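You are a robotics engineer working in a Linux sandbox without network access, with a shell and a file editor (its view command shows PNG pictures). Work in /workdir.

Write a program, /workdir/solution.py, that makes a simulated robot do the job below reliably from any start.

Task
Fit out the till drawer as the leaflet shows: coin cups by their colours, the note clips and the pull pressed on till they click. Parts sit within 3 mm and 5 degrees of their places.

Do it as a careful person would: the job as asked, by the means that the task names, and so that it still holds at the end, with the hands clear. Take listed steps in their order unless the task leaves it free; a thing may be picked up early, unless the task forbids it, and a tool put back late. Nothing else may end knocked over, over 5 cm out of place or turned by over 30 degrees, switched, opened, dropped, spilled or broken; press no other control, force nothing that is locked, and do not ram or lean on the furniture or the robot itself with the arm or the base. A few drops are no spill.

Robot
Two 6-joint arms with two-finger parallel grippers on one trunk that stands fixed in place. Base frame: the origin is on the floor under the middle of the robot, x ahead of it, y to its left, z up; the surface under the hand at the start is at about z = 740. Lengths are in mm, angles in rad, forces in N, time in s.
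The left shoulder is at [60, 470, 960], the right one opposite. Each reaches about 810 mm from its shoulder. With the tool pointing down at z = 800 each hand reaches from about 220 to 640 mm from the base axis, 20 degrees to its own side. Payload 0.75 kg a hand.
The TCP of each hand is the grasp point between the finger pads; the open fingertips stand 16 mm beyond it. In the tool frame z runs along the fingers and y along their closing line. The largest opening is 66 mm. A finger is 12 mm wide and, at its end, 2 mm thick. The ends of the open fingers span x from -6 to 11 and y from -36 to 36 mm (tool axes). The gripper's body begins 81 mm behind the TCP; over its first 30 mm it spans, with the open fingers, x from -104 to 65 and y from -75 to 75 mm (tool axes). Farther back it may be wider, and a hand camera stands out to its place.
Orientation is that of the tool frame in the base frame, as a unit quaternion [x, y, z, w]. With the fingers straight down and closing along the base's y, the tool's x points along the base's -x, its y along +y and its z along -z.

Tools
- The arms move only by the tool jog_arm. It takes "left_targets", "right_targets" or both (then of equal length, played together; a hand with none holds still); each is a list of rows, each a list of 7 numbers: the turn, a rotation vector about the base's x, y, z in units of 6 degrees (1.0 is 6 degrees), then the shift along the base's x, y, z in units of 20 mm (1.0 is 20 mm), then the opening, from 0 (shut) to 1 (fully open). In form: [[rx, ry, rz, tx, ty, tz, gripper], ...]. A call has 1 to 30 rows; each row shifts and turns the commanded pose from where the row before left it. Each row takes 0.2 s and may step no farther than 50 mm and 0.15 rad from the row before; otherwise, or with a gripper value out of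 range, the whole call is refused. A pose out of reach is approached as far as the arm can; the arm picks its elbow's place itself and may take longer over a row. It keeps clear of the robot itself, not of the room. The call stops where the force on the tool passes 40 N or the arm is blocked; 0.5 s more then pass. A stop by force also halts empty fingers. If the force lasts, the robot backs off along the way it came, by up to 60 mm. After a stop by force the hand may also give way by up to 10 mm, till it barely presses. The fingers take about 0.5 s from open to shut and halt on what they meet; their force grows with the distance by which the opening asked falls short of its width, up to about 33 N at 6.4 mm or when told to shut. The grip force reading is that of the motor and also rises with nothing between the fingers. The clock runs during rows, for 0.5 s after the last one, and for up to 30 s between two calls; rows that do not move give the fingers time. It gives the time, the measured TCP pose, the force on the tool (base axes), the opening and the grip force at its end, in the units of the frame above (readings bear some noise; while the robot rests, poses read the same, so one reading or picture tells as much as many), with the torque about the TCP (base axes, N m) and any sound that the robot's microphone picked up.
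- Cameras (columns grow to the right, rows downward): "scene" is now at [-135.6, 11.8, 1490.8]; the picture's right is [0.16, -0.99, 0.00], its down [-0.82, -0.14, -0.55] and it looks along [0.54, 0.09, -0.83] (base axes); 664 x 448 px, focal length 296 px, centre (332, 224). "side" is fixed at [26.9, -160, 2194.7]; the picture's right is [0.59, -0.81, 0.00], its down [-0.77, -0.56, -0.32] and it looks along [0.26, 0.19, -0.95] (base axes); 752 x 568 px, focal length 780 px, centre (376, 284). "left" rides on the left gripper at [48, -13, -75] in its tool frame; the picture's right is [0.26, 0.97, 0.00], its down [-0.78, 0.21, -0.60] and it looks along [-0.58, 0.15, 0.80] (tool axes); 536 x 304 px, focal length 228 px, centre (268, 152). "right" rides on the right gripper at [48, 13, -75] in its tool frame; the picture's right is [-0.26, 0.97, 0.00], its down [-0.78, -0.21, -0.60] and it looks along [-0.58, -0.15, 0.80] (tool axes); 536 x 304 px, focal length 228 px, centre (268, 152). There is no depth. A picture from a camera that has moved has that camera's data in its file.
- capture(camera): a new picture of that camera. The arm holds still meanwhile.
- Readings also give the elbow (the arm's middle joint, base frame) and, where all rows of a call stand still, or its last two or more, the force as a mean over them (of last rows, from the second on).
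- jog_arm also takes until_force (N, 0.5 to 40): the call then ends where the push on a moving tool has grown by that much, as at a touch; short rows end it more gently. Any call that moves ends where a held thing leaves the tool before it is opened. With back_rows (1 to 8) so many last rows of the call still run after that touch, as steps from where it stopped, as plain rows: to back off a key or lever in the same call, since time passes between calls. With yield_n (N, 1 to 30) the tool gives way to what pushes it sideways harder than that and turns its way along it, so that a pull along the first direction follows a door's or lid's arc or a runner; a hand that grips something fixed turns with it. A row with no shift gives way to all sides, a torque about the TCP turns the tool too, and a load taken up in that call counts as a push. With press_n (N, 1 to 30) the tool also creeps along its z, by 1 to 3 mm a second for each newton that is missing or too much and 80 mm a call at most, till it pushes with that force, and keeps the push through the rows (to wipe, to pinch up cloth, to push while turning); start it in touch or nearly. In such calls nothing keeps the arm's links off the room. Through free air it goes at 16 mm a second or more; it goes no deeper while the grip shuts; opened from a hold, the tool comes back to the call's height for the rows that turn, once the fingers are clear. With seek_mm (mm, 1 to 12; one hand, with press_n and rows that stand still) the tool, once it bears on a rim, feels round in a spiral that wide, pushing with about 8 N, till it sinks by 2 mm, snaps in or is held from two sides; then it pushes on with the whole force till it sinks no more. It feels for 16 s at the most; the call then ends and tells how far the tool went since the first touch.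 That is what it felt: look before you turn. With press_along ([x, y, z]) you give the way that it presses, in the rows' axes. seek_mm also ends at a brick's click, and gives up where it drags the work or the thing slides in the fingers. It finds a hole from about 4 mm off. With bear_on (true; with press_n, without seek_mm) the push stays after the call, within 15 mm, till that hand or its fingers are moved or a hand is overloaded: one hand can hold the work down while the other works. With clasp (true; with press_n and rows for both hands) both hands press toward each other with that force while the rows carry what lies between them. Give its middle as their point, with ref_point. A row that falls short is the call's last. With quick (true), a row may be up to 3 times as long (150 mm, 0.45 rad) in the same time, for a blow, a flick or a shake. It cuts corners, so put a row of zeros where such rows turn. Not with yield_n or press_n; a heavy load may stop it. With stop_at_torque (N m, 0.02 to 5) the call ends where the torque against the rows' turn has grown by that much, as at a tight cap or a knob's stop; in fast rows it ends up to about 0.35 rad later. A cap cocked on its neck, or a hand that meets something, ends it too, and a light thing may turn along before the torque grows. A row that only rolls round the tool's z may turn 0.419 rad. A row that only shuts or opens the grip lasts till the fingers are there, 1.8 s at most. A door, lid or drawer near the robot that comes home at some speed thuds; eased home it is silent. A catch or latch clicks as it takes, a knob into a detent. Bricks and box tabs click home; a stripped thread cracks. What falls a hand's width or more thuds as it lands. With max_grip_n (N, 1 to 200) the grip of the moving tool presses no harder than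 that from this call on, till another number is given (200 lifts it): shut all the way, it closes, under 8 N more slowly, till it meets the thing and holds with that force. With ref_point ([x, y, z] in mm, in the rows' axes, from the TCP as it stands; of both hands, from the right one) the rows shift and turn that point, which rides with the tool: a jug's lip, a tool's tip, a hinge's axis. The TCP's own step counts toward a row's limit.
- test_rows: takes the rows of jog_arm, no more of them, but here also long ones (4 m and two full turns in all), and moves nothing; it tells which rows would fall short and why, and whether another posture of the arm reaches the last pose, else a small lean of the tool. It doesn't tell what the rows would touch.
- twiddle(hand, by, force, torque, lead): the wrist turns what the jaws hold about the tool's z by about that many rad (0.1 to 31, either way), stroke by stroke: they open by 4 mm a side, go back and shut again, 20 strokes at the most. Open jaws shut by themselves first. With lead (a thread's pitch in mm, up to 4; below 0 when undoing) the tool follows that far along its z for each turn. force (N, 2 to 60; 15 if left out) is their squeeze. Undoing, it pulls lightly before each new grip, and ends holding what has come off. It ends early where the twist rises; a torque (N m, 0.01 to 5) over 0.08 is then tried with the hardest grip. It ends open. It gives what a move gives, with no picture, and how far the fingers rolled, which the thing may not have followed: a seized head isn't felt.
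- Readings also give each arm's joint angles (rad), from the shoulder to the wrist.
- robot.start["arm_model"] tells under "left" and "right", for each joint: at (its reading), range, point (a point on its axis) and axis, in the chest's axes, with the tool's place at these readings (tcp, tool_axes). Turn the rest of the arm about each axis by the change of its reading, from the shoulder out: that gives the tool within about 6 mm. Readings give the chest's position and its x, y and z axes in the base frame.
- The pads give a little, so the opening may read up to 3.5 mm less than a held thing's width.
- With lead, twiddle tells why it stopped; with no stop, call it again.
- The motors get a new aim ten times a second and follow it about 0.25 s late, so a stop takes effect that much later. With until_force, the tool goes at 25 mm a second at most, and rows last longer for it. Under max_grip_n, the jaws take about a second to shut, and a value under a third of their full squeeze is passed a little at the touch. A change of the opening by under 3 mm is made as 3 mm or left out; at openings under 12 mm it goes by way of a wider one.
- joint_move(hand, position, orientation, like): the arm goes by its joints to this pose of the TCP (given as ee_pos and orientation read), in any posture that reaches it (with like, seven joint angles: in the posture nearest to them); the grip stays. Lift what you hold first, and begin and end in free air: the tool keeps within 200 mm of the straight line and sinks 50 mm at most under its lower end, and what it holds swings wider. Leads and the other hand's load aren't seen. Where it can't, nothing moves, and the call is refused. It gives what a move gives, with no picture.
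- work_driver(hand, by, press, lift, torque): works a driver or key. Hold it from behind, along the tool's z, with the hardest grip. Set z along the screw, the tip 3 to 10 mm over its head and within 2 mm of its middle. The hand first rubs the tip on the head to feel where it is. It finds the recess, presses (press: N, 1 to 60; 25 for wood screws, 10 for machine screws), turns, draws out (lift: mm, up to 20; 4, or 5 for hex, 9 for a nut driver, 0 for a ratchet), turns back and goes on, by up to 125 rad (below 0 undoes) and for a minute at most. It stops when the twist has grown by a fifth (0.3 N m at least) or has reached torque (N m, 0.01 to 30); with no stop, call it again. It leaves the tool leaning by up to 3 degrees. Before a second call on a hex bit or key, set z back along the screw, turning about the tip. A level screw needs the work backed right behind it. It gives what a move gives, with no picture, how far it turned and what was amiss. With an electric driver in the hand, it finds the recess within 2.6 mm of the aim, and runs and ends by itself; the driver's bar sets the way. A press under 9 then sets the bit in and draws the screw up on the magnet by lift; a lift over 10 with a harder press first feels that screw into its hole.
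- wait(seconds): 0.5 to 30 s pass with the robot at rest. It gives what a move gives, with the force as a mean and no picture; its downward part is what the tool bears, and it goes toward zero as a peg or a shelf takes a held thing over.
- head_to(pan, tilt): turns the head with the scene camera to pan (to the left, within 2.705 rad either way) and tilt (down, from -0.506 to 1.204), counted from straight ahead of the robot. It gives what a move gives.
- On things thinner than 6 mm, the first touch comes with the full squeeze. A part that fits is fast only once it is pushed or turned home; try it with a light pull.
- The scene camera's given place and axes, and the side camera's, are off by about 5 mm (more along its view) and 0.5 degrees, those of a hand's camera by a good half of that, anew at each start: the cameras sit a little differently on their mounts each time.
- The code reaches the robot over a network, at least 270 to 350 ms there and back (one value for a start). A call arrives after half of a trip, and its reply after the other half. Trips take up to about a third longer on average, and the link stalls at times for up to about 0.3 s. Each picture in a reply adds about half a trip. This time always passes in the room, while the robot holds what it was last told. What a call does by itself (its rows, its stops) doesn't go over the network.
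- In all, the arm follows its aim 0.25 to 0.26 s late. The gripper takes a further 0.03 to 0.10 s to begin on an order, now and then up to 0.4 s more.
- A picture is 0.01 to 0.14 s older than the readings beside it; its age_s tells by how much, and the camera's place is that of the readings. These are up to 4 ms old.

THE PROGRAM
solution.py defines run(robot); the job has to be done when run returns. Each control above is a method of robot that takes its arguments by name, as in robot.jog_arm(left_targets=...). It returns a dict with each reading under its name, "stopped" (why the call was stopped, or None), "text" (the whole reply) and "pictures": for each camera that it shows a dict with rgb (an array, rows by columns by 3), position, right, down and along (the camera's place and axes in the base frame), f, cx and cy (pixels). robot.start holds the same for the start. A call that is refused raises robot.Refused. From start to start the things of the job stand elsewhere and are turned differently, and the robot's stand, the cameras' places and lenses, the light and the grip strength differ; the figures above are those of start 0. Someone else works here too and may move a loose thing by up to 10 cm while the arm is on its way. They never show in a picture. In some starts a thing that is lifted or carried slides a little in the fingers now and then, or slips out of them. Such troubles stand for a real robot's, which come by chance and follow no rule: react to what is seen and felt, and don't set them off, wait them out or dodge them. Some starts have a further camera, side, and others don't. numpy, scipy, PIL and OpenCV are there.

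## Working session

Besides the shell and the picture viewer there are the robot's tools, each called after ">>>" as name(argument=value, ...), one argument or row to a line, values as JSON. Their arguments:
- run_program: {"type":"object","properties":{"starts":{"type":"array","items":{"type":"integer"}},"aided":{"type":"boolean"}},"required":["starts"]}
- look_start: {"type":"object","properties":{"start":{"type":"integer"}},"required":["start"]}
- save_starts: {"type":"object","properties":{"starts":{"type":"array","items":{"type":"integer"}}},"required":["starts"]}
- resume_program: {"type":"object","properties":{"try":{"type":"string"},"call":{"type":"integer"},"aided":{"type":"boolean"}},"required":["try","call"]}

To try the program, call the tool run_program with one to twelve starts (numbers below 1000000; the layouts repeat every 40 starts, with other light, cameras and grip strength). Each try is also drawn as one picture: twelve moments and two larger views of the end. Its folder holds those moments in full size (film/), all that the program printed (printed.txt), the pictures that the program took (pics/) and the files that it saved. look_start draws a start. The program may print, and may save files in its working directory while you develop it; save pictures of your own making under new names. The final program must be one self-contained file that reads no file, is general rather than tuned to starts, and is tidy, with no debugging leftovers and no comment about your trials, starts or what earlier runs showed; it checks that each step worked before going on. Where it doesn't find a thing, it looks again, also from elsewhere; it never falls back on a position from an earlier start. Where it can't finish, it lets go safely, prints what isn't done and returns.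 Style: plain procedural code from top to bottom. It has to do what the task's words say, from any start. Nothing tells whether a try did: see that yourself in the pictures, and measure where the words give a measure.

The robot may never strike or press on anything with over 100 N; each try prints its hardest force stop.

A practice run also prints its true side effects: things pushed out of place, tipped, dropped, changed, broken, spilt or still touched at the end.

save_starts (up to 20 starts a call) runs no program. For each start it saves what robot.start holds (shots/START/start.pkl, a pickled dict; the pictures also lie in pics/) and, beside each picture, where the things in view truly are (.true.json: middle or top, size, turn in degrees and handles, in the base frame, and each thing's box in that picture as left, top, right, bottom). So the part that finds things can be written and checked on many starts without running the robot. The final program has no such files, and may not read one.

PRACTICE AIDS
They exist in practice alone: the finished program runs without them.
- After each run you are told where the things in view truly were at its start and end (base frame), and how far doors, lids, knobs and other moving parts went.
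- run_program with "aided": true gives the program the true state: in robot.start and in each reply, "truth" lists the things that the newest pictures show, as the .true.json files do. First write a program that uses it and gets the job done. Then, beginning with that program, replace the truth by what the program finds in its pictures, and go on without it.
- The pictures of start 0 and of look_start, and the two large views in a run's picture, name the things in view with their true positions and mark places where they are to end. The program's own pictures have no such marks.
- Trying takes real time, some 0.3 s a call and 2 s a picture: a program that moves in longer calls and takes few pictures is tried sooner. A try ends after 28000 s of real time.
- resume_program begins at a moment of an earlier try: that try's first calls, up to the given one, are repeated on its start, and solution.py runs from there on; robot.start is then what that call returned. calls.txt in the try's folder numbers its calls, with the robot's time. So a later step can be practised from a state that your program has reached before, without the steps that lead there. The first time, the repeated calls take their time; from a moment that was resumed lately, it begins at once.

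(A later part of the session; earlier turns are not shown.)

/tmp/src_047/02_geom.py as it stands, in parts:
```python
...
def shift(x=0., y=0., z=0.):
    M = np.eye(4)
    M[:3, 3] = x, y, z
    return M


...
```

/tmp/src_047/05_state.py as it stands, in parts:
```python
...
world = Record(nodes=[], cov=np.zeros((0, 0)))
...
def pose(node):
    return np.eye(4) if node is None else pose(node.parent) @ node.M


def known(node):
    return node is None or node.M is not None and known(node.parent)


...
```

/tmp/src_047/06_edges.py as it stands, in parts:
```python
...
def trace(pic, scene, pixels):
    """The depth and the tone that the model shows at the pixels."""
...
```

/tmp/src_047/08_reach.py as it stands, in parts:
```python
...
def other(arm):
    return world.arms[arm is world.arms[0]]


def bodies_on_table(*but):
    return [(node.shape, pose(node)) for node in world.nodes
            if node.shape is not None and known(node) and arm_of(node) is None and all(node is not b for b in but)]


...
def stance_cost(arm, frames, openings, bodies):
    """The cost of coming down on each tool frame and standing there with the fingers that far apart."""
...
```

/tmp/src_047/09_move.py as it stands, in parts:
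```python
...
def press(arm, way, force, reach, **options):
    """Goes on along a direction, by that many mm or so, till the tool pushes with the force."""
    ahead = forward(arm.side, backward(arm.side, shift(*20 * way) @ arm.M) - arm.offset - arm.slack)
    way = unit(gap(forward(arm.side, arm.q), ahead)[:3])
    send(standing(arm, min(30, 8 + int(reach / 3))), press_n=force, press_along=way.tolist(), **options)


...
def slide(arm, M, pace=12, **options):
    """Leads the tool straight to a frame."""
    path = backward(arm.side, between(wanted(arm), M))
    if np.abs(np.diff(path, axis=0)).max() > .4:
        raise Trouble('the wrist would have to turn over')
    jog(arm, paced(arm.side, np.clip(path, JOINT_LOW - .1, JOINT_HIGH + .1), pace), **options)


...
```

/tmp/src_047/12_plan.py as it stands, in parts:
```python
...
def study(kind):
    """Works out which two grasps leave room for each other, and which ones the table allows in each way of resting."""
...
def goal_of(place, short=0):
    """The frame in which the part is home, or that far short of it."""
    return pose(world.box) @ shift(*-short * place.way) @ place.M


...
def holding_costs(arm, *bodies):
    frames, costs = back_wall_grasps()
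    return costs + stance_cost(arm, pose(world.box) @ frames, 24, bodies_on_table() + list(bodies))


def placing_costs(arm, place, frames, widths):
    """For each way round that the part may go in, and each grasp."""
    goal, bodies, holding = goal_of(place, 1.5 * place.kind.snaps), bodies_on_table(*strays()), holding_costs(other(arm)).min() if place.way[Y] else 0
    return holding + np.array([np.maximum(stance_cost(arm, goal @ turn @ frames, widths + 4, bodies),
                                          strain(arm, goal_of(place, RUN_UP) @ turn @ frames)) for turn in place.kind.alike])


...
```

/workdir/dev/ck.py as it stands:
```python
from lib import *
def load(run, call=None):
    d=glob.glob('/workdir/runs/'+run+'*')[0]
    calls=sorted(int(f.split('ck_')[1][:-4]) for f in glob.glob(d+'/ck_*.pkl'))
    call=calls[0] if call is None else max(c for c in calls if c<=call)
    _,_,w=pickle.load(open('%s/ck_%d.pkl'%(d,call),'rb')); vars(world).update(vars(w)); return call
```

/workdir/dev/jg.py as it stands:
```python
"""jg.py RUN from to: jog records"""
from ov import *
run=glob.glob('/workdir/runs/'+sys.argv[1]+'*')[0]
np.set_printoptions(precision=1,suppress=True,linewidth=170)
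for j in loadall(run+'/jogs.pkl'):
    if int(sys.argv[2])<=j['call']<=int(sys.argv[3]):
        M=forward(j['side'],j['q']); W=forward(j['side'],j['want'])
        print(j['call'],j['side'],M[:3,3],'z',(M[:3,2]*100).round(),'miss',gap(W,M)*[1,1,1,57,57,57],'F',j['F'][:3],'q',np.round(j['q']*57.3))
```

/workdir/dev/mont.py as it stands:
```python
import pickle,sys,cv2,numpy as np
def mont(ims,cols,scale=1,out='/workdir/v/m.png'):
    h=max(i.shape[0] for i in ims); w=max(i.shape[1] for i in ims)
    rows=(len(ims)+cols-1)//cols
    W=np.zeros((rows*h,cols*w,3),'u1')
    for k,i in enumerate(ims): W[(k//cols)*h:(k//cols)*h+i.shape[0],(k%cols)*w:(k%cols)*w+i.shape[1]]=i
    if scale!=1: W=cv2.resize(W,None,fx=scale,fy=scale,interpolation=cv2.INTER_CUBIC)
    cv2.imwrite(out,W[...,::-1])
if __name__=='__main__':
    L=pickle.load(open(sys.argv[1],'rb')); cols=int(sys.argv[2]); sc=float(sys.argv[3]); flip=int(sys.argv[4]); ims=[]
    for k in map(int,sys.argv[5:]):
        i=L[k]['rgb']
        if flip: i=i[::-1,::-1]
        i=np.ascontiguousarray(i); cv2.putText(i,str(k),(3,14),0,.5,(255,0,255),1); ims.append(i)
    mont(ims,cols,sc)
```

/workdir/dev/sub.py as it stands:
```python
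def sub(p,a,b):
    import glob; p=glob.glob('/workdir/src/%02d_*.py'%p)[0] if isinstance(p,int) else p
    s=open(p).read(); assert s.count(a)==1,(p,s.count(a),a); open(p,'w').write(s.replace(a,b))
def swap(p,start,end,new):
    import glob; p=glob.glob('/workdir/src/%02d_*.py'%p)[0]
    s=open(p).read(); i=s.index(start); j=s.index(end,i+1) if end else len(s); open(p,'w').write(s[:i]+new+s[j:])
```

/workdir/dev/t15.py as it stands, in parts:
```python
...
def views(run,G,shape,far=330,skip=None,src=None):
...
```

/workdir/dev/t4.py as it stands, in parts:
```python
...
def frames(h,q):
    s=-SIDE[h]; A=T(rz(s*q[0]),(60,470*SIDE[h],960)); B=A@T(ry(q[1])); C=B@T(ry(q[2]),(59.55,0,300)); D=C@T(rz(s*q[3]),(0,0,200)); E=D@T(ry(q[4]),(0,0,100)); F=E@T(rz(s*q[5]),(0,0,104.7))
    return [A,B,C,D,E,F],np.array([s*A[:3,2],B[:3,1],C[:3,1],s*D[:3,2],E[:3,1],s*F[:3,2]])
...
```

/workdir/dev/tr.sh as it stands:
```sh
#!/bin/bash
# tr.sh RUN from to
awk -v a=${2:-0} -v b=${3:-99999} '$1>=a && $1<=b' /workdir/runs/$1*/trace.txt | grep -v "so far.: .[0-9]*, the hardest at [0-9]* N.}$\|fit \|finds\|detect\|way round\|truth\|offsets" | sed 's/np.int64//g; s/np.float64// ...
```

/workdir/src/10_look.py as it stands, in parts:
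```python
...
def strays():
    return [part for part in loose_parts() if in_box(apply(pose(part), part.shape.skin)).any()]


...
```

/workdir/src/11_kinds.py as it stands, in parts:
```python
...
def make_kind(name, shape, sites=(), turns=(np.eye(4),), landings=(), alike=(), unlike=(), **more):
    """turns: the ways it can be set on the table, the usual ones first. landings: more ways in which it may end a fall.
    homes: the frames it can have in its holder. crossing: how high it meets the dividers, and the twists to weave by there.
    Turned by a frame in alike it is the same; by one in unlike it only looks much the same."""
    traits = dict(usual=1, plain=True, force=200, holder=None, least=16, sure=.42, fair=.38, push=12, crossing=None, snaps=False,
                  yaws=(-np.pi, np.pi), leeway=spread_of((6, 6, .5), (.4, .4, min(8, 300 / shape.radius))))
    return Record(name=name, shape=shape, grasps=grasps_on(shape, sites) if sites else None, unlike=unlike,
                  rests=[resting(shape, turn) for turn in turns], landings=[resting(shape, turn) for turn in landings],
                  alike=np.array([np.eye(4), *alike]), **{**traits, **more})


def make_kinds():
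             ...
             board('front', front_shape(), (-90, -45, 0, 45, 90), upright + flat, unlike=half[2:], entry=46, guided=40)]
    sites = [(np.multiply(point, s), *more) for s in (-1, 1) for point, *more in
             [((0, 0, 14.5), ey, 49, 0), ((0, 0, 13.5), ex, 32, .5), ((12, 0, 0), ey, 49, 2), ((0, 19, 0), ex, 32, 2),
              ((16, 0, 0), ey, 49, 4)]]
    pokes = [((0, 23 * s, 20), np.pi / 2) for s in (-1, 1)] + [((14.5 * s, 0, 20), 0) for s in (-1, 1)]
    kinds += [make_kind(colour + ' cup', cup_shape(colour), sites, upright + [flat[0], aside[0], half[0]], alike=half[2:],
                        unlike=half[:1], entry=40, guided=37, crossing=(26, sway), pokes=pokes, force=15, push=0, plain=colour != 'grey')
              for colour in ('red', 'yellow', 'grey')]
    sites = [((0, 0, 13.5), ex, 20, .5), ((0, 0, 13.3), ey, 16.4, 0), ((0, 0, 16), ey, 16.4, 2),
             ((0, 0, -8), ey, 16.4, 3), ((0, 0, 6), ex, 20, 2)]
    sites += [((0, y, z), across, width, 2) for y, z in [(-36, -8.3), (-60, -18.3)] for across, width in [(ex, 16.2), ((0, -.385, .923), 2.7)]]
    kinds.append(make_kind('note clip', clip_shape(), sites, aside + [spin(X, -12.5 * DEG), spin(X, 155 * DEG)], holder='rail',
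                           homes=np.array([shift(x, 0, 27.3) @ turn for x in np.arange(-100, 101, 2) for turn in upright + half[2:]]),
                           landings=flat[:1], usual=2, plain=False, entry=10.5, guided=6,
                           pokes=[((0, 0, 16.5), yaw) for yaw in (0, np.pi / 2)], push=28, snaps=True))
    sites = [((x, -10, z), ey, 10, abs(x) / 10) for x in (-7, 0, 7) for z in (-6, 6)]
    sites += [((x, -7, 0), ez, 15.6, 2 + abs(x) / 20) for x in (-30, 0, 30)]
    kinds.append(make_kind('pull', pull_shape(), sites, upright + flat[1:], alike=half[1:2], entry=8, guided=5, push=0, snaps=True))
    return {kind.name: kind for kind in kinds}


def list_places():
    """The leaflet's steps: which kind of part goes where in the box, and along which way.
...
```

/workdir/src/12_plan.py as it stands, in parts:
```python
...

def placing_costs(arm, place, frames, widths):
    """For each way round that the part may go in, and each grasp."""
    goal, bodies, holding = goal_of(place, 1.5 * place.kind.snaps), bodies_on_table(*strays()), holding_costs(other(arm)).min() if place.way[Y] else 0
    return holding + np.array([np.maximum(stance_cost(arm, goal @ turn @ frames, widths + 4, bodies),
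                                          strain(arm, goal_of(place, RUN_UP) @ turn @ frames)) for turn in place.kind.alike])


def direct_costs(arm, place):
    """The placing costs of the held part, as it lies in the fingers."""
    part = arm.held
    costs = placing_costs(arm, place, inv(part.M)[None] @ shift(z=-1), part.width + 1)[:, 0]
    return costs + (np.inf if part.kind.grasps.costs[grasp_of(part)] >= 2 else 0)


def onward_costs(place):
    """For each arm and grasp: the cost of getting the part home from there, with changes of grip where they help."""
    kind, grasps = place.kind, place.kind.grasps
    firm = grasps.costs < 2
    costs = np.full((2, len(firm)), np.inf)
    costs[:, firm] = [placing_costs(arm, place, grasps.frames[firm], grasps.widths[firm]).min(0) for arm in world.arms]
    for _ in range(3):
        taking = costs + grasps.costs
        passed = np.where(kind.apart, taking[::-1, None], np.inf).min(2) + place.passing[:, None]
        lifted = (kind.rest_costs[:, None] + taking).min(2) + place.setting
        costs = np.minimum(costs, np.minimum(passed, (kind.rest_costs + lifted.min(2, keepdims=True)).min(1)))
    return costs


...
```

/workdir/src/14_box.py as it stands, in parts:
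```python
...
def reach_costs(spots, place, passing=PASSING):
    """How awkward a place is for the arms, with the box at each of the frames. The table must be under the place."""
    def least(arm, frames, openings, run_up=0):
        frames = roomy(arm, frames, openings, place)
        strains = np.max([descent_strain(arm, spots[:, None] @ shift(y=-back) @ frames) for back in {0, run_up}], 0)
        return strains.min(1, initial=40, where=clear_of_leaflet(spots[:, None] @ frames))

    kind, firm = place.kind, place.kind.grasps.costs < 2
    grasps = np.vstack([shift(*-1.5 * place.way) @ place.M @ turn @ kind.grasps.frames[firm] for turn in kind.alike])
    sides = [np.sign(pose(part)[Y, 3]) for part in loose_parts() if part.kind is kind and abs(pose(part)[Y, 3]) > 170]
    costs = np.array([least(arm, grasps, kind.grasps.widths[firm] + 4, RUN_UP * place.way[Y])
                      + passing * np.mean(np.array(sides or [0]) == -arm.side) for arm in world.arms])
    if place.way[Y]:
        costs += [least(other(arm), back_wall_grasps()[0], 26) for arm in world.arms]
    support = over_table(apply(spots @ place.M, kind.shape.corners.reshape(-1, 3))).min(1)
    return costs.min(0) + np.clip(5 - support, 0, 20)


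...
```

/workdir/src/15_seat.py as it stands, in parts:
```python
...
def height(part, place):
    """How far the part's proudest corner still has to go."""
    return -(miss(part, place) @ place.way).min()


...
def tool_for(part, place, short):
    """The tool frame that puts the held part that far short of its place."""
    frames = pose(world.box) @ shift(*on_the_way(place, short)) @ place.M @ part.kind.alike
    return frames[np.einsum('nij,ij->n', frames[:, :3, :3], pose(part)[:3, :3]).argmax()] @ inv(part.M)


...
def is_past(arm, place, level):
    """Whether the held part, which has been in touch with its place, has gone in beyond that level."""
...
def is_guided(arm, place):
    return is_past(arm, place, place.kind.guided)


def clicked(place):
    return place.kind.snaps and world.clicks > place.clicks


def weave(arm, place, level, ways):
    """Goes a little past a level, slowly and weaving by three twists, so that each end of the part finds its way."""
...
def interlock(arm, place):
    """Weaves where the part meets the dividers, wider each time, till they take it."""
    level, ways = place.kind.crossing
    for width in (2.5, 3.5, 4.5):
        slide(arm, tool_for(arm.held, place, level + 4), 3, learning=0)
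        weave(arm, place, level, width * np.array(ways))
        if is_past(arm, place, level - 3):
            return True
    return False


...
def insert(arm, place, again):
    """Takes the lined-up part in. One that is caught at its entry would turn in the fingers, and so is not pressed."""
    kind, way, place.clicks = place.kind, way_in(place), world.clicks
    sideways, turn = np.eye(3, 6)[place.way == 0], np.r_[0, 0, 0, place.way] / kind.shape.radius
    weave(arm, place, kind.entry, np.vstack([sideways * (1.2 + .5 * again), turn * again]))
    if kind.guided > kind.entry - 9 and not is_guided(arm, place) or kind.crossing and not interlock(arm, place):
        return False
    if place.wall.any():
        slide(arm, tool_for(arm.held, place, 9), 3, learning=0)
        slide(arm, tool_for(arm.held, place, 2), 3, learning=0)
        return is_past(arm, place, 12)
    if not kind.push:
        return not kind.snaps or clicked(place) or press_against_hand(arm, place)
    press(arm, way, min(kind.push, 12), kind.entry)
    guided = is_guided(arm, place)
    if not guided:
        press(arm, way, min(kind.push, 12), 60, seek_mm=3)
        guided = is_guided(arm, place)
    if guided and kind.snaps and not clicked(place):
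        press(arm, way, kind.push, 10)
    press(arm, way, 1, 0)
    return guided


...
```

```bash
cd /workdir/dev && python3 - <<'E'
from sub import *
sub(11,"((0, 0, 13.5), ex, 20, .5), ((0, 0, 13.3), ey, 16.4, 0)","((0, 0, 14.3), ex, 20, 1.5), ((0, 0, 13.3), ey, 16.4, 0)")
sub(11,"entry=10.5, guided=6,","entry=10.5, guided=7.5, crossing=(7, sway),")
sub(12,'''def placing_costs(arm, place, frames, widths):
    """For each way round that the part may go in, and each grasp."""
    goal, bodies, holding = goal_of(place, 1.5 * place.kind.snaps), bodies_on_table(*strays()), holding_costs(other(arm)).min() if place.way[Y] else 0
''','''def placing_costs(arm, place, frames, widths, short):
    """The cost of bringing the part that near to its place: for each way round that it may go in, and each grasp."""
    goal, bodies = goal_of(place, short), bodies_on_table(*strays())
    holding = holding_costs(other(arm)).min() if place.way[Y] else 0
''')
sub(12,"part.width + 1)[:, 0]","part.width + 1, 1.5 * part.kind.snaps)[:, 0]")
sub(12,"grasps.widths[firm]).min(0) for arm","grasps.widths[firm], 1.5 * place.way[Y]).min(0) for arm")
sub(14,"shift(*-1.5 * place.way) @ place.M","shift(y=-1.5 * place.way[Y]) @ place.M")
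sub(15,'''    """Weaves where the part meets the dividers, wider each time, till they take it."""
    level, ways = place.kind.crossing
    for width in (2.5, 3.5, 4.5):
        slide(arm, tool_for(arm.held, place, level + 4), 3, learning=0)
        weave(arm, place, level, width * np.array(ways))
        if is_past(arm, place, level - 3):
            return True
    return False
''','''    """Weaves where the part meets the dividers or its notch, wider each time, till it goes on."""
    level, ways = place.kind.crossing
    past = height(arm.held, place) < level - 2.5 or clicked(place)
    for width in (2.5, 3.5, 4.5):
        if not past:
            slide(arm, tool_for(arm.held, place, level + 4), 3, learning=0)
            weave(arm, place, level, width * np.array(ways))
            past = is_past(arm, place, level - 2.5)
    return past
''')
sub(15,"    if kind.guided > kind.entry - 9 and not is_guided(arm, place) or","    if not is_guided(arm, place) or")
sub(15,'''    press(arm, way, min(kind.push, 12), kind.entry)
    guided = is_guided(arm, place)
    if not guided:
        press(arm, way, min(kind.push, 12), 60, seek_mm=3)
        guided = is_guided(arm, place)
''','''    press(arm, way, 12, kind.entry)
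    guided = is_guided(arm, place)
''')
sub(11,"crossing: how high it meets the dividers, and the twists to weave by there.","crossing: how high it meets a second edge, and the twists to weave by there.")
E
cat > t80.py <<'E'
from ck import *
import sys
for d in sorted(glob.glob('/workdir/runs/04[67]_*')):
    run=d.split('/')[-1]
    steps={int(l.split()[3]):int(l.split()[0]) for l in open(d+'/trace.txt') if ' STEP ' in l}
    if 14 not in steps: continue
    load(run,steps[14]); out=[]
    k=world.kinds['note clip']; vars(k).update(vars(make_kinds()['note clip']))
    firm=k.grasps.costs<2; g=k.grasps
    for p in world.places[14:18]:
        c=np.array([placing_costs(arm,p,g.frames[firm],g.widths[firm],0).min(0) for arm in world.arms])
        out.append('[%s | %s]'%(' '.join('%.0f'%x for x in c[:,g.widths[firm]<18].min(1)),' '.join('%.0f'%x for x in c[:,g.widths[firm]>18].min(1))))
    print(run[4:],pose(world.box)[:2,3].round(),*out,flush=True)
E
time python3 t80.py
```

```text
start124 [482. -16.] [inf inf | 4 inf] [inf inf | inf inf] [inf 2 | inf 5] [inf 1 | inf 2]
start125 [461.  -6.] [1 inf | 2 inf] [2 inf | 5 inf] [inf inf | inf 4] [inf 6 | inf 2]
start127 [444.  54.] [0 inf | 0 inf] [1 inf | 2 inf] [1 inf | 6 8] [inf inf | inf 4]
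start128 [413. -35.] [0 inf | 1 inf] [1 inf | 5 4] [4 3 | inf 2] [inf inf | inf inf]
start129 [423. -33.] [0 inf | 1 inf] [1 inf | 5 4] [3 inf | inf 2] [inf 4 | inf 2]
start130 [437. -96.] [0 inf | 0 2] [0 inf | 3 2] [2 inf | inf 2] [inf inf | inf 3]
start131 [417.  47.] [0 inf | 0 inf] [0 inf | 1 inf] [1 inf | 5 6] [3 inf | inf 3]
start132 [398.  30.] [0 inf | 0 inf] [0 inf | 1 inf] [1 inf | 6 4] [2 inf | inf 2]
start133 [406.  22.] [0 inf | 0 3] [0 inf | 0 4] [0 inf | 0 6] [0 inf | 2 inf]
start124 [473.   4.] [inf inf | 3 inf] [inf inf | 5 inf] [inf 3 | inf 6] [inf 1 | inf 2]
start126 [460.  16.] [0 inf | 1 inf] [1 inf | 4 inf] [3 inf | inf 6] [inf inf | inf 3]
start128 [441. -67.] [5 inf | 4 inf] [inf 2 | inf 4] [inf 1 | inf 2] [inf 0 | inf 1]
start130 [449. -78.] [0 inf | 0 2] [0 inf | 1 2] [1 inf | inf 3] [4 inf | inf 6]
start134 [411.  53.] [0 inf | 0 inf] [0 inf | 1 inf] [1 inf | 4 6] [5 2 | inf 2]
start135 [412.  99.] [0 0 | 1 0] [0 0 | 0 1] [0 1 | 0 4] [0 2 | 0 inf]
start136 [430. -19.] [0 inf | 0 4] [0 inf | 0 5] [1 inf | 7 4] [2 inf | inf 7]
start138 [427. -49.] [inf 0 | inf 0] [inf 0 | inf 0] [inf 0 | 7 0] [2 0 | 2 0]
start139 [454.  42.] [0 inf | 1 inf] [1 inf | 2 inf] [4 inf | 9 inf] [inf inf | inf 4]
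real	0m29.604s
user	0m29.080s
sys	0m0.504s
```

```bash
cd /workdir/dev && ./tr.sh 047_start134 878 935 150 | grep -v fit | head -40; ls ../runs/047_start134/v | sort -n | awk -F. '$1>876 && $1<960' | tr '\n' ' '; grep -n "pull" ../runs/047_start134/trace.txt | grep -v "fit\|TROUBLE\|pick cost" | head
```

```text
878 1800 RESULT note clip True True [-0.5  -0.24 -0.01] [0.1  0.05 0.48]
878 1800 STEP 18 pull cpu 70 real 3048
878 1800 pick cost inf ['pull', 'left'] [(0), 13]
878 1800 TROUBLE no way to take a pull and get it to its place
881 1805 MARK NUDGE
893 1844   confirmed pull 0.56
893 1844 pick cost inf ['pull', 'left'] [(0), 13]
893 1844 TROUBLE no way to take a pull and get it to its place
895 1847 MARK NUDGE
907 1883   confirmed pull 0.48
907 1883 pick cost inf ['pull', 'left'] [(0), 13]
907 1883 TROUBLE no way to take a pull and get it to its place
910 1894 MARK NUDGE
922 1927   confirmed pull 0.59
922 1927 pick cost inf ['pull', 'left'] [(0), 13]
922 1927 TROUBLE no way to take a pull and get it to its place
924 1931 MARK NUDGE
935 1961   confirmed pull 0.63
935 1961 pick cost inf ['pull', 'left'] [(0), 13]
935 1961 TROUBLE no way to take a pull and get it to its place
878.png 881.png 889.png 891.png 893.png 895.png 902.png 904.png 907.png 910.png 918.png 920.png 922.png 924.png 931.png 933.png 935.png 937.png 939.png 941.png 943.png 945.png 952.png 954.png 957.png 12:5 9   finds scene {'long divider': [0.61, 0.61, 0.6, 0.59], 'short divider': [0.62, 0.61, 0.59, 0.59], 'front': [0.71, 0.71, 0.7, 0.66], 'red cup': [0.73, 0.69, 0.69, 0.66], 'yellow cup': [0.7, 0.7, 0.69, 0.67], 'pull': [0.53, 0.53, 0.5, 0.48]}
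35:5 9   detect pull 0.36 [376. 546. 748.] None
61:37 70   finds left {'red cup': [0.0, 0.0, 0.0, 0.0], 'grey cup': [0.22, 0.21, 0.21, 0.2], 'note clip': [0.72, 0.7, 0.7, 0.7], 'pull': [0.06, 0.0, 0.0, 0.0]}
92:46 87   finds right {'red cup': [0.12, 0.09, 0.09, 0.08], 'grey cup': [0.32, 0.29, 0.27, 0.25], 'note clip': [0.0, 0.0, 0.0, 0.0], 'pull': [0.07, 0.07, 0.0, 0.0]}
120:50 94   finds left {'red cup': [], 'grey cup': [0.71, 0.71, 0.66, 0.6], 'note clip': [0.71, 0.71, 0.69, 0.64], 'pull': [0.34, 0.33, 0.33, 0.29]}
137:56 111   finds scene {'red cup': [0.67, 0.67, 0.67, 0.67], 'pull': [0.0, 0.0, 0.0, 0.0]}
152:58 116   finds left {'grey cup': [0.64, 0.64, 0.61], 'note clip': [0.68, 0.3, 0.29, 0.27], 'pull': [0.0, 0.0, 0.0, 0.0]}
175:62 123   finds left {'note clip': [0.0, 0.0, 0.0, 0.0], 'pull': [0.0, 0.0, 0.0, 0.0]}
197:64 127   finds left {'note clip': [0.0, 0.0, 0.0, 0.0], 'pull': [0.07, 0.0, 0.0, 0.0]}
219:66 130   finds left {'note clip': [0.19, 0.12, 0.09, 0.08], 'pull': [0.0, 0.0, 0.0, 0.0]}
```

```bash
cd /workdir/dev && python3 ov.py 047_start134 3 0.62 881 893 895 907 922 935; python3 - <<'E'
import pickle,numpy as np
from lib import *
f=open('/workdir/runs/047_start134/views.pkl','rb'); last=None
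while 1:
    try: v=pickle.load(f)
    except EOFError: break
    for t in v['truth'] or []:
        if 'pull' in t['name']:
            c=np.round(t['centre'])
            if last is None or np.abs(c-last).max()>2: print(v['call'],c,t['yaw'],t['tilt'])
            last=c
E
```

```text
5 [216. 148. 748.] -93.0 90
889 [204. 184. 748.] -73.0 90
902 [202. 179. 748.] -82.0 90
918 [197. 201. 748.] -69.0 90
931 [205. 187. 748.] -84.0 90
952 [206. 192. 748.] -79.0 90
967 [208. 203. 748.] -70.0 90
988 [218. 247. 748.] -69.0 90
1001 [210. 210. 748.] -75.0 90
1034 [209. 227. 748.] -65.0 90
1057 [192. 256. 748.] -42.0 90
1070 [208. 237. 748.] -70.0 90
1105 [209. 242. 748.] -68.0 90
```

View /workdir/v/m.png

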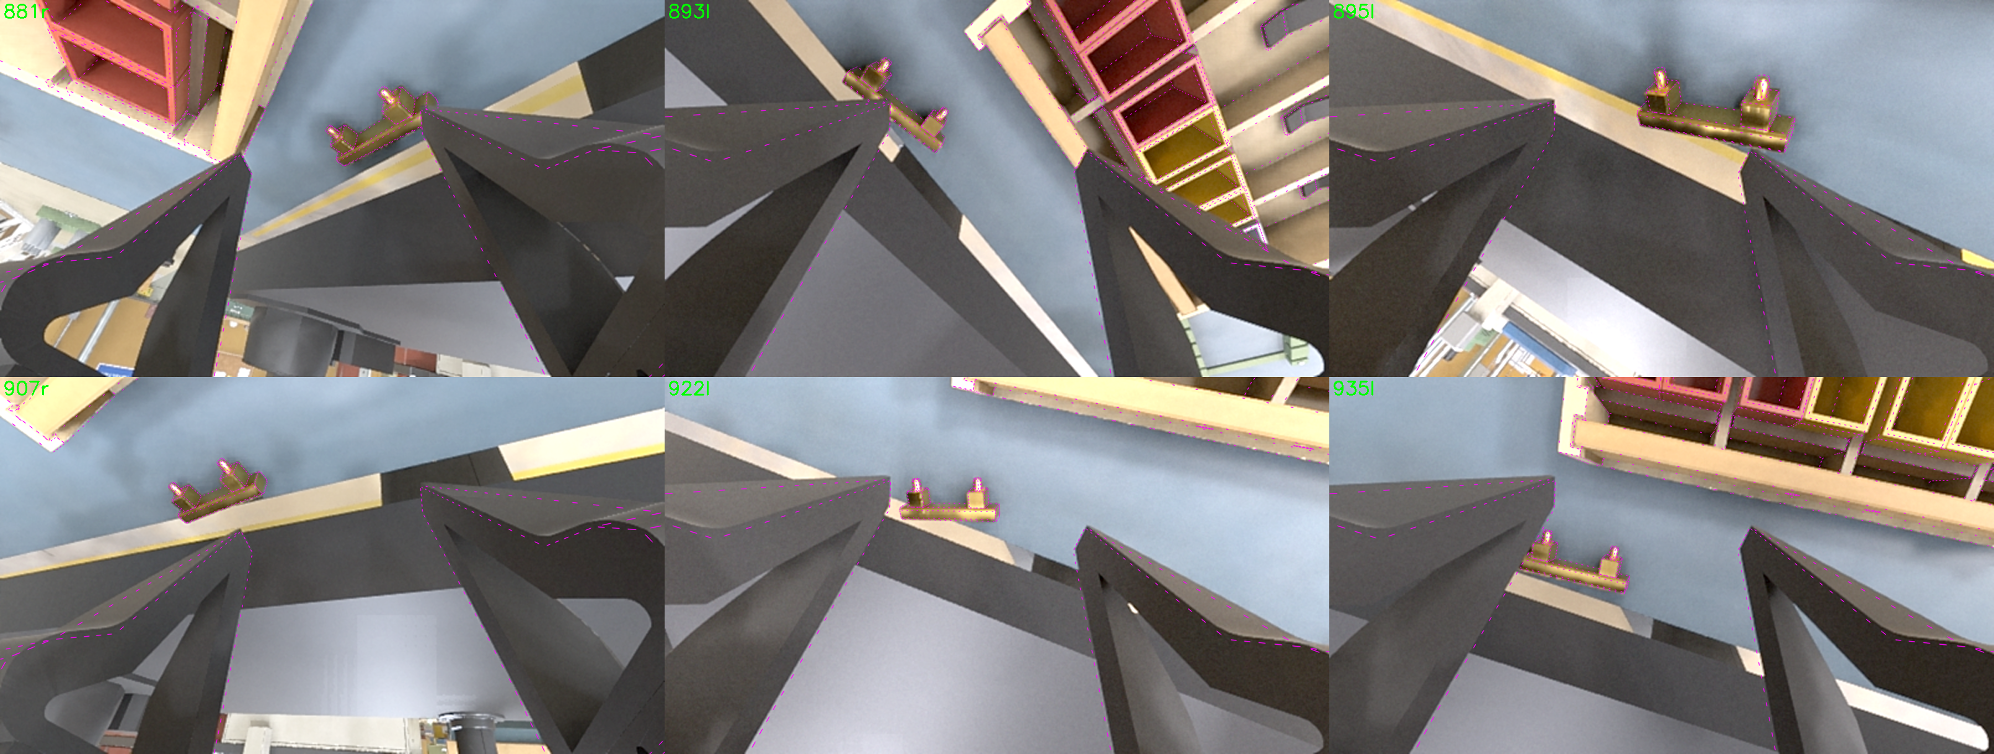

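```bash
cd /workdir/dev && python3 - <<'E'
from sub import *
sub(11,"for x in (-30, 0, 30)]\n","for x in (-30, 0, 30)] + [((x, 4.5, 0), ex, 12, 3) for x in (-24, 24)]\n")
E
cat >> ck.py <<'E'
KINDS={}
def renew():
    """new kinds and places on a loaded checkpoint"""
    if not KINDS:
        KINDS.update(make_kinds())
        for name in {part.name for part in world.parts}: study(KINDS[name])
    for name,kind in KINDS.items(): vars(world.kinds[name]).update(vars(kind))
    for n in [world.box]+world.parts: n.shape=n.kind.shape
    for old,new in zip(world.places,list_places()):
        part,done=old.part,getattr(old,'done',False); vars(old).update(vars(new)); old.part,old.done=part,done
def steps_of(run):
    d=glob.glob('/workdir/runs/'+run+'*')[0]
    return {int(l.split()[3]):int(l.split()[0]) for l in open(d+'/trace.txt') if ' STEP ' in l}
E
cat > t81.py <<'E'
from ck import *
import sys
best={}
for d in sorted(glob.glob('/workdir/runs/04*')):
    run=d.split('/')[-1]
    try:
        if 0 in steps_of(run): best[int(run.split('start')[1])%40]=run
    except Exception: pass
print(len(best),[k for k in range(40) if k not in best])
for lay in sorted(best)[int(sys.argv[1])::4]:
    run=best[lay]; load(run,steps_of(run)[0]); renew(); out=[]
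    for part in world.parts:
        if not known(part): out.append(part.name+'?'); continue
        if part.parent is not None: continue
        g=part.kind.grasps
        c=min((stance_cost(arm,pose(part)@g.frames,np.minimum(g.widths+5,66),bodies_on_table(part))+g.costs).min() for arm in world.arms)
        if c>4: out.append('%s %.0f %s'%(part.name,c,pose(part)[:3,3].round()))
    print(lay,run,out,flush=True)
E
nproc; for i in 0 1 2 3; do OMP_NUM_THREADS=1 python3 t81.py $i > /tmp/o$i.txt 2>&1 & done; wait; cat /tmp/o?.txt | sort -n | uniq | cut -c1-200
```

```text
2
0 045_start120 ['note clip 7 [724. 286. 750.]']
1 045_start121 []
2 045_start122 []
3 045_start123 ['note clip 5 [708. 280. 750.]']
4 047_start124 []
5 046_start125 []
6 047_start126 ['note clip 5 [681. 222. 750.]']
7 046_start127 ['note clip 7 [718. 328. 750.]']
8 047_start128 []
9 046_start129 ['note clip 4 [643. 177. 750.]']
10 047_start130 ['note clip 8 [677. 144. 750.]']
11 046_start131 ['note clip 5 [732. 363. 750.]']
12 046_start132 []
13 046_start133 ['note clip 4 [662. 256. 750.]']
14 047_start134 ['pull 5 [218. 147. 748.]']
15 047_start135 []
16 047_start136 []
17 047_start137 []
18 047_start138 ['note clip inf [708. 227. 750.]']
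19 047_start139 []
20 040_start100 ['red cup inf [ 662. -114.  760.]']
21 040_start101 ['note clip 5 [547.  64. 750.]']
22 040_start102 ['note clip 5 [728. 351. 750.]']
24 045_start104 ['note clip 6 [662. 178. 750.]', 'pull?']
25 040_start105 ['note clip 6 [688. 191. 750.]']
27 040_start107 ['long divider inf [ 576. -123.  760.]', 'front 4 [ 562. -135.  763.]', 'grey cup inf [718. -84. 760.]']
28 045_start108 ['note clip 6 [625. 143. 750.]']
29 043_start109 ['note clip 5 [556.  72. 751.]', 'pull 4 [ 238. -133.  748.]']
30 043_start110 ['note clip 4 [681. 238. 750.]']
31 043_start111 []
32 043_start112 ['note clip 5 [671. 197. 750.]']
33 045_start113 ['note clip inf [735. 210. 750.]', 'note clip inf [669. 165. 767.]']
34 043_start114 ['note clip 8 [749. 251. 750.]', 'note clip 4 [532. 151. 749.]']
35 043_start115 []
36 044_start116 []
37 044_start117 []
38 044_start118 ['pull inf [ 754. -230.  748.]']
38 [23, 26]
39 044_start119 ['note clip 5 [716. 270. 750.]']
```

```bash
cd /workdir/dev && python3 st.py 047_start130 17 | cut -c1-900; for r in 044_start118 045_start113 040_start107 040_start100; do python3 st.py $r | grep '!\|NUDGE' | cut -c1-260; python3 st.py $r | tail -1 | cut -c1-100; done; ./tr.sh 047_start130 819 925 150 | grep -v "fit\|truth" | head -40;  ls ../runs/047_start130/v | sort -n | awk -F. '$1>819 && $1<925' | tr '\n' ' '
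```

```text
130 17 @819 SLID0 [845]!the fingers met something on the! NUDGE c [880]!no way to take a note! NUDGE c [893]!no way to take a note! NUDGE c [910]!no way to take a note! c u u u u c L2.7 R20 a6 1/2 -1/2 R(-1/2) [1003]!the note clip cannot be pressed! R(-1/2) R(-1/2) [1003]!the note clip cannot be pressed! R(-1/2) R(-1/2) [1003]!the note clip cannot be pressed! R(-1/2) R(-1/2) [1003]!the note clip cannot be pressed! R(-1/2) R(-1/2) [1003]!the note clip cannot be pressed! R(-1/2) R(-1/2) [1003]!the note clip cannot be pressed! R(-1/2) R(-1/2) [1003]!the note clip cannot be pressed! R(-1/2) R(-1/2) [1003]!the note clip cannot be pressed!
118 -2 @72 L49 [90]!a part slipped out of the! c L49 SLID5
118 2 @210 R6 DROP [ 519. -241. 833.] [226]!a part slipped out of the! c R6 a3 0/1 R(-1/-1)
118 3 @266 R6 [278]!a part slipped out of the! c R6 a4 -0/0 R(0/0)
118 4 @321 [321]!no way to take a short! L16.4 SLID3 [358]!no way to take a short! [361]!the short divider can be neither! c [368]!no way to take a short! [370]!the short divider can be neither! c [377]!no way to take a short! [379]!the short divider can be ne
118 18 @963 [963]!no way to take a pull! u c R10 a4 -5/-4 P12 P16 P20 P24 *snap 1/1 R(-0/2)
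118 -1 @1054
113 -2 @62 L49 [84]!the fingers met something on the! L49 L49 R10 SLID1
113 -1 @365
107 1 @110 [110]!no way to take a long! NUDGE R6 a2 36/37 R(0/1)
107 13 @653 [657]!the grey cup is not where! L49 a4 -1/1 R(-1/1)
107 17 @923 [923]!no way to take a note!
107 -1 @982
100 8 @375 [375]!no way to take a red! [375]!the red cup can be neither! NUDGE [412]!the red cup is not where! L49 a4 -1/0 R(-0/1)
100 17 @796 [801]!the note clip is not where! [828]!no way to take a note! [828]!the note clip can be neither!
100 -1 @874
819 1696 RESULT note clip True True [-0.21 -0.24 -0.63] [ 0.4  -0.01 -0.07]
819 1696 STEP 17 note clip cpu 54 real 2813
822 1702 box cost 16.33 10.19 [451.76 -94.98] -10.95 []
827 1713 box grip left 11 10.7
832 1726 box grip right 11 13.0
837 1734 slid [ 0.02 -0.18 -0.02 -0.01 -0.01 -0.71]
837 1734 box cost 4.04 4.04 [451.74 -94.8 ] 0.0 []
837 1734 pick cost 16.7 ['note clip', 'left'] [(109), 13]
845 1750 TROUBLE the fingers met something on the way to the note clip
847 1752 pick cost 17.36 ['note clip', 'left'] [(109), 13]
855 1764 TROUBLE the fingers met something on the way to the note clip
857 1767 pick cost 19.34 ['note clip', 'left'] [(109), 13]
865 1780 TROUBLE the fingers met something on the way to the note clip
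869 1785 MARK NUDGE
880 1808   confirmed note clip 0.58
880 1808 pick cost inf ['note clip', 'left'] [(0), 13]
880 1808 TROUBLE no way to take a note clip and get it to its place
882 1812 MARK NUDGE
893 1838   confirmed note clip 0.61
893 1838 pick cost inf ['note clip', 'left'] [(0), 13]
893 1838 TROUBLE no way to take a note clip and get it to its place
895 1840 MARK NUDGE
906 1864   confirmed note clip 0.32
906 1864 pick cost 27.13 ['note clip', 'left'] [(18), 13]
910 1871 pick cost inf ['note clip', 'left'] [(0), 13]
910 1871 TROUBLE no way to take a note clip and get it to its place
919 1893   confirmed note clip 0.49
919 1893 pick cost inf ['note clip', 'left'] [(0), 13]
919 1893 TROUBLE no way to take a note clip and get it to its place
822.png 824.png 829.png 837.png 840.png 842.png 849.png 851.png 859.png 861.png 869.png 876.png 878.png 880.png 882.png 889.png 891.png 893.png 895.png 902.png 904.png 906.png 908.png 910.png 913.png 915.png 917.png 919.png 921.png 923.png 
```

```bash
cd /workdir/dev && python3 ov.py 047_start130 3 0.62 842 869 880 893 906 910 919 921 923; python3 jg.py 047_start130 838 846 | cut -c1-200;  python3 jg.py 047_start130 870 875 | cut -c1-200; python3 jg.py 047_start130 883 888 | cut -c1-200; python3 jg.py 047_start130 896 901 | cut -c1-200
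```

```text
838 -1 [ 328.4 -556.1 1007.6] z [   2.    3. -100.] miss [ 0.6  0.7  7.8 -0.1 -1.1  0. ] F [ 3.5 -0.8  1.4] q [-19. -14. 115.   2.  79.  15.]
839 1 [665.1 149.9 831. ] z [ 45. -22. -86.] miss [ 1.2  2.9  1.3  0.2 -0.  -0.3] F [-10.5   4.4   0.8] q [28. 60. 41. -1. 49. -1.]
841 1 [664.  145.  790.5] z [ 46. -22. -86.] miss [ 0.2 -1.5  0.5 -0.2  0.1  0.4] F [0.9 0.7 1.8] q [29. 63. 42. -2. 44.  1.]
843 1 [662.4 145.  774.1] z [ 46. -23. -86.] miss [-1.1 -1.6  0.2 -0.2 -0.   0.1] F [ 1.1 -0.7  1.7] q [29. 64. 43. -2. 42.  1.]
844 1 [666.7 143.9 770.2] z [ 47. -24. -85.] miss [ 3.2 -2.7 10.2 -0.8 -1.1 -0.2] F [-8.4  4.6  8. ] q [29. 65. 43. -1. 40. -0.]
845 1 [661.9 147.8 821. ] z [ 45. -22. -87.] miss [ -5.1   3.7 -19.1   1.2   1.7  -0.2] F [ 0.3 -0.2 -3. ] q [28. 60. 42. -1. 48. -0.]
870 1 [699.8 240.4 834. ] z [ 62.  -2. -78.] miss [-1.6  1.6 -1.4  0.5 -0.1  0.1] F [10.9 -4.5 -2.6] q [ 24.  54.  54. -22.  37.  89.]
871 1 [703.8 237.7 781.5] z [ 62.  -3. -78.] miss [ 2.5 -0.8  5.9 -0.1 -0.3 -0.2] F [-8.6  3.7  2.3] q [ 23.  61.  53. -24.  32.  91.]
872 1 [702.5 238.1 767.3] z [ 62.  -3. -78.] miss [ 1.3 -0.3  1.7 -0.4 -0.4  0.2] F [ 1.9 -0.6  2.1] q [ 24.  62.  53. -25.  31.  93.]
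873 1 [681.4 193.7 768. ] z [ 62.  -3. -78.] miss [ 1.6  0.4  2.3 -0.2 -0.2  0.4] F [-8.3  5.1  2.9] q [ 29.  62.  52. -30.  34. 101.]
874 1 [680.8 194.1 832.3] z [ 62.  -2. -79.] miss [-0.9 -0.  -5.7  0.1  0.4  0.1] F [ 0.   0.3 -2.5] q [ 29.  56.  52. -25.  40.  96.]
875 1 [ 330.3  560.1 1006.9] z [   3.    3. -100.] miss [ 1.8 -0.6  8.7  0.4 -1.8  0. ] F [ 4.3 -0.2  1.1] q [-18. -14. 116.  -1.  77.  10.]
883 1 [690.6 198.6 833. ] z [ 50. -29. -82.] miss [ 0.2  0.4 -2.4 -0.   0.4  0.3] F [-10.3   4.6   1.5] q [22. 56. 49.  7. 40. 40.]
884 1 [690.5 197.6 776.5] z [ 50. -29. -81.] miss [ 0.5 -0.3  1.1  0.2 -0.1 -0.3] F [-4.7  1.4  2.8] q [22. 62. 50.  9. 34. 38.]
885 1 [688.6 198.3 764.2] z [ 50. -29. -81.] miss [-1.4  0.4 -1.2 -0.  -0.1  0. ] F [-3.   1.   2.2] q [22. 63. 51.  9. 32. 37.]
886 1 [651.8 170.  758.6] z [ 50. -28. -82.] miss [ 0.2  4.7 -7.   0.6  0.5  0.5] F [10.  -3.4 -4.2] q [26. 58. 61.  4. 26. 45.]
887 1 [649.6 170.2 821.9] z [ 49. -28. -82.] miss [-2.5 -0.1 -6.6  0.4  0.1 -0.5] F [-0.3  0.1 -3.3] q [26. 51. 61.  3. 33. 46.]
888 1 [ 328.5  562.5 1007.4] z [   2.    3. -100.] miss [-0.3  2.   9.1  0.6 -1.6  0.6] F [4.3 1.2 2.3] q [-18. -14. 116.  -1.  77.  11.]
896 1 [654.2 168.4 829.3] z [ 39. -36. -85.] miss [-1.   1.2 -5.1  0.6  0.2 -0.2] F [ 1.9 -1.1 -3.3] q [ 24.  54.  53.  14.  43. 155.]
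897 1 [657.3 165.8 778.8] z [ 40. -37. -84.] miss [ 2.4 -1.3  4.4 -0.4 -0.   0. ] F [-8.6  2.1  2.4] q [ 24.  60.  53.  17.  37. 152.]
898 1 [655.1 166.5 765.6] z [ 40. -37. -84.] miss [ 0.2 -0.6  1.2  0.  -0.4  0.1] F [ 1.1 -0.1  2.1] q [ 24.  60.  54.  17.  35. 152.]
899 1 [604.4 167.8 762.4] z [ 40. -36. -84.] miss [-0.   1.5 -2.2  0.4 -0.1 -0. ] F [ 7.2 -3.8 -3.7] q [ 26.  51.  73.  21.  25. 149.]
900 1 [602.4 167.9 828.6] z [ 39. -37. -84.] miss [-2.3 -0.1 -3.6 -0.   0.2 -0.2] F [ 0.5 -0.1 -3.2] q [ 26.  44.  74.  17.  32. 153.]
901 1 [ 328.8  562.8 1005.9] z [   2.    3. -100.] miss [-0.2  2.4  7.4  1.  -1.5  0.8] F [3.7 0.9 0.8] q [-18. -14. 116.  -1.  77.  11.]
```

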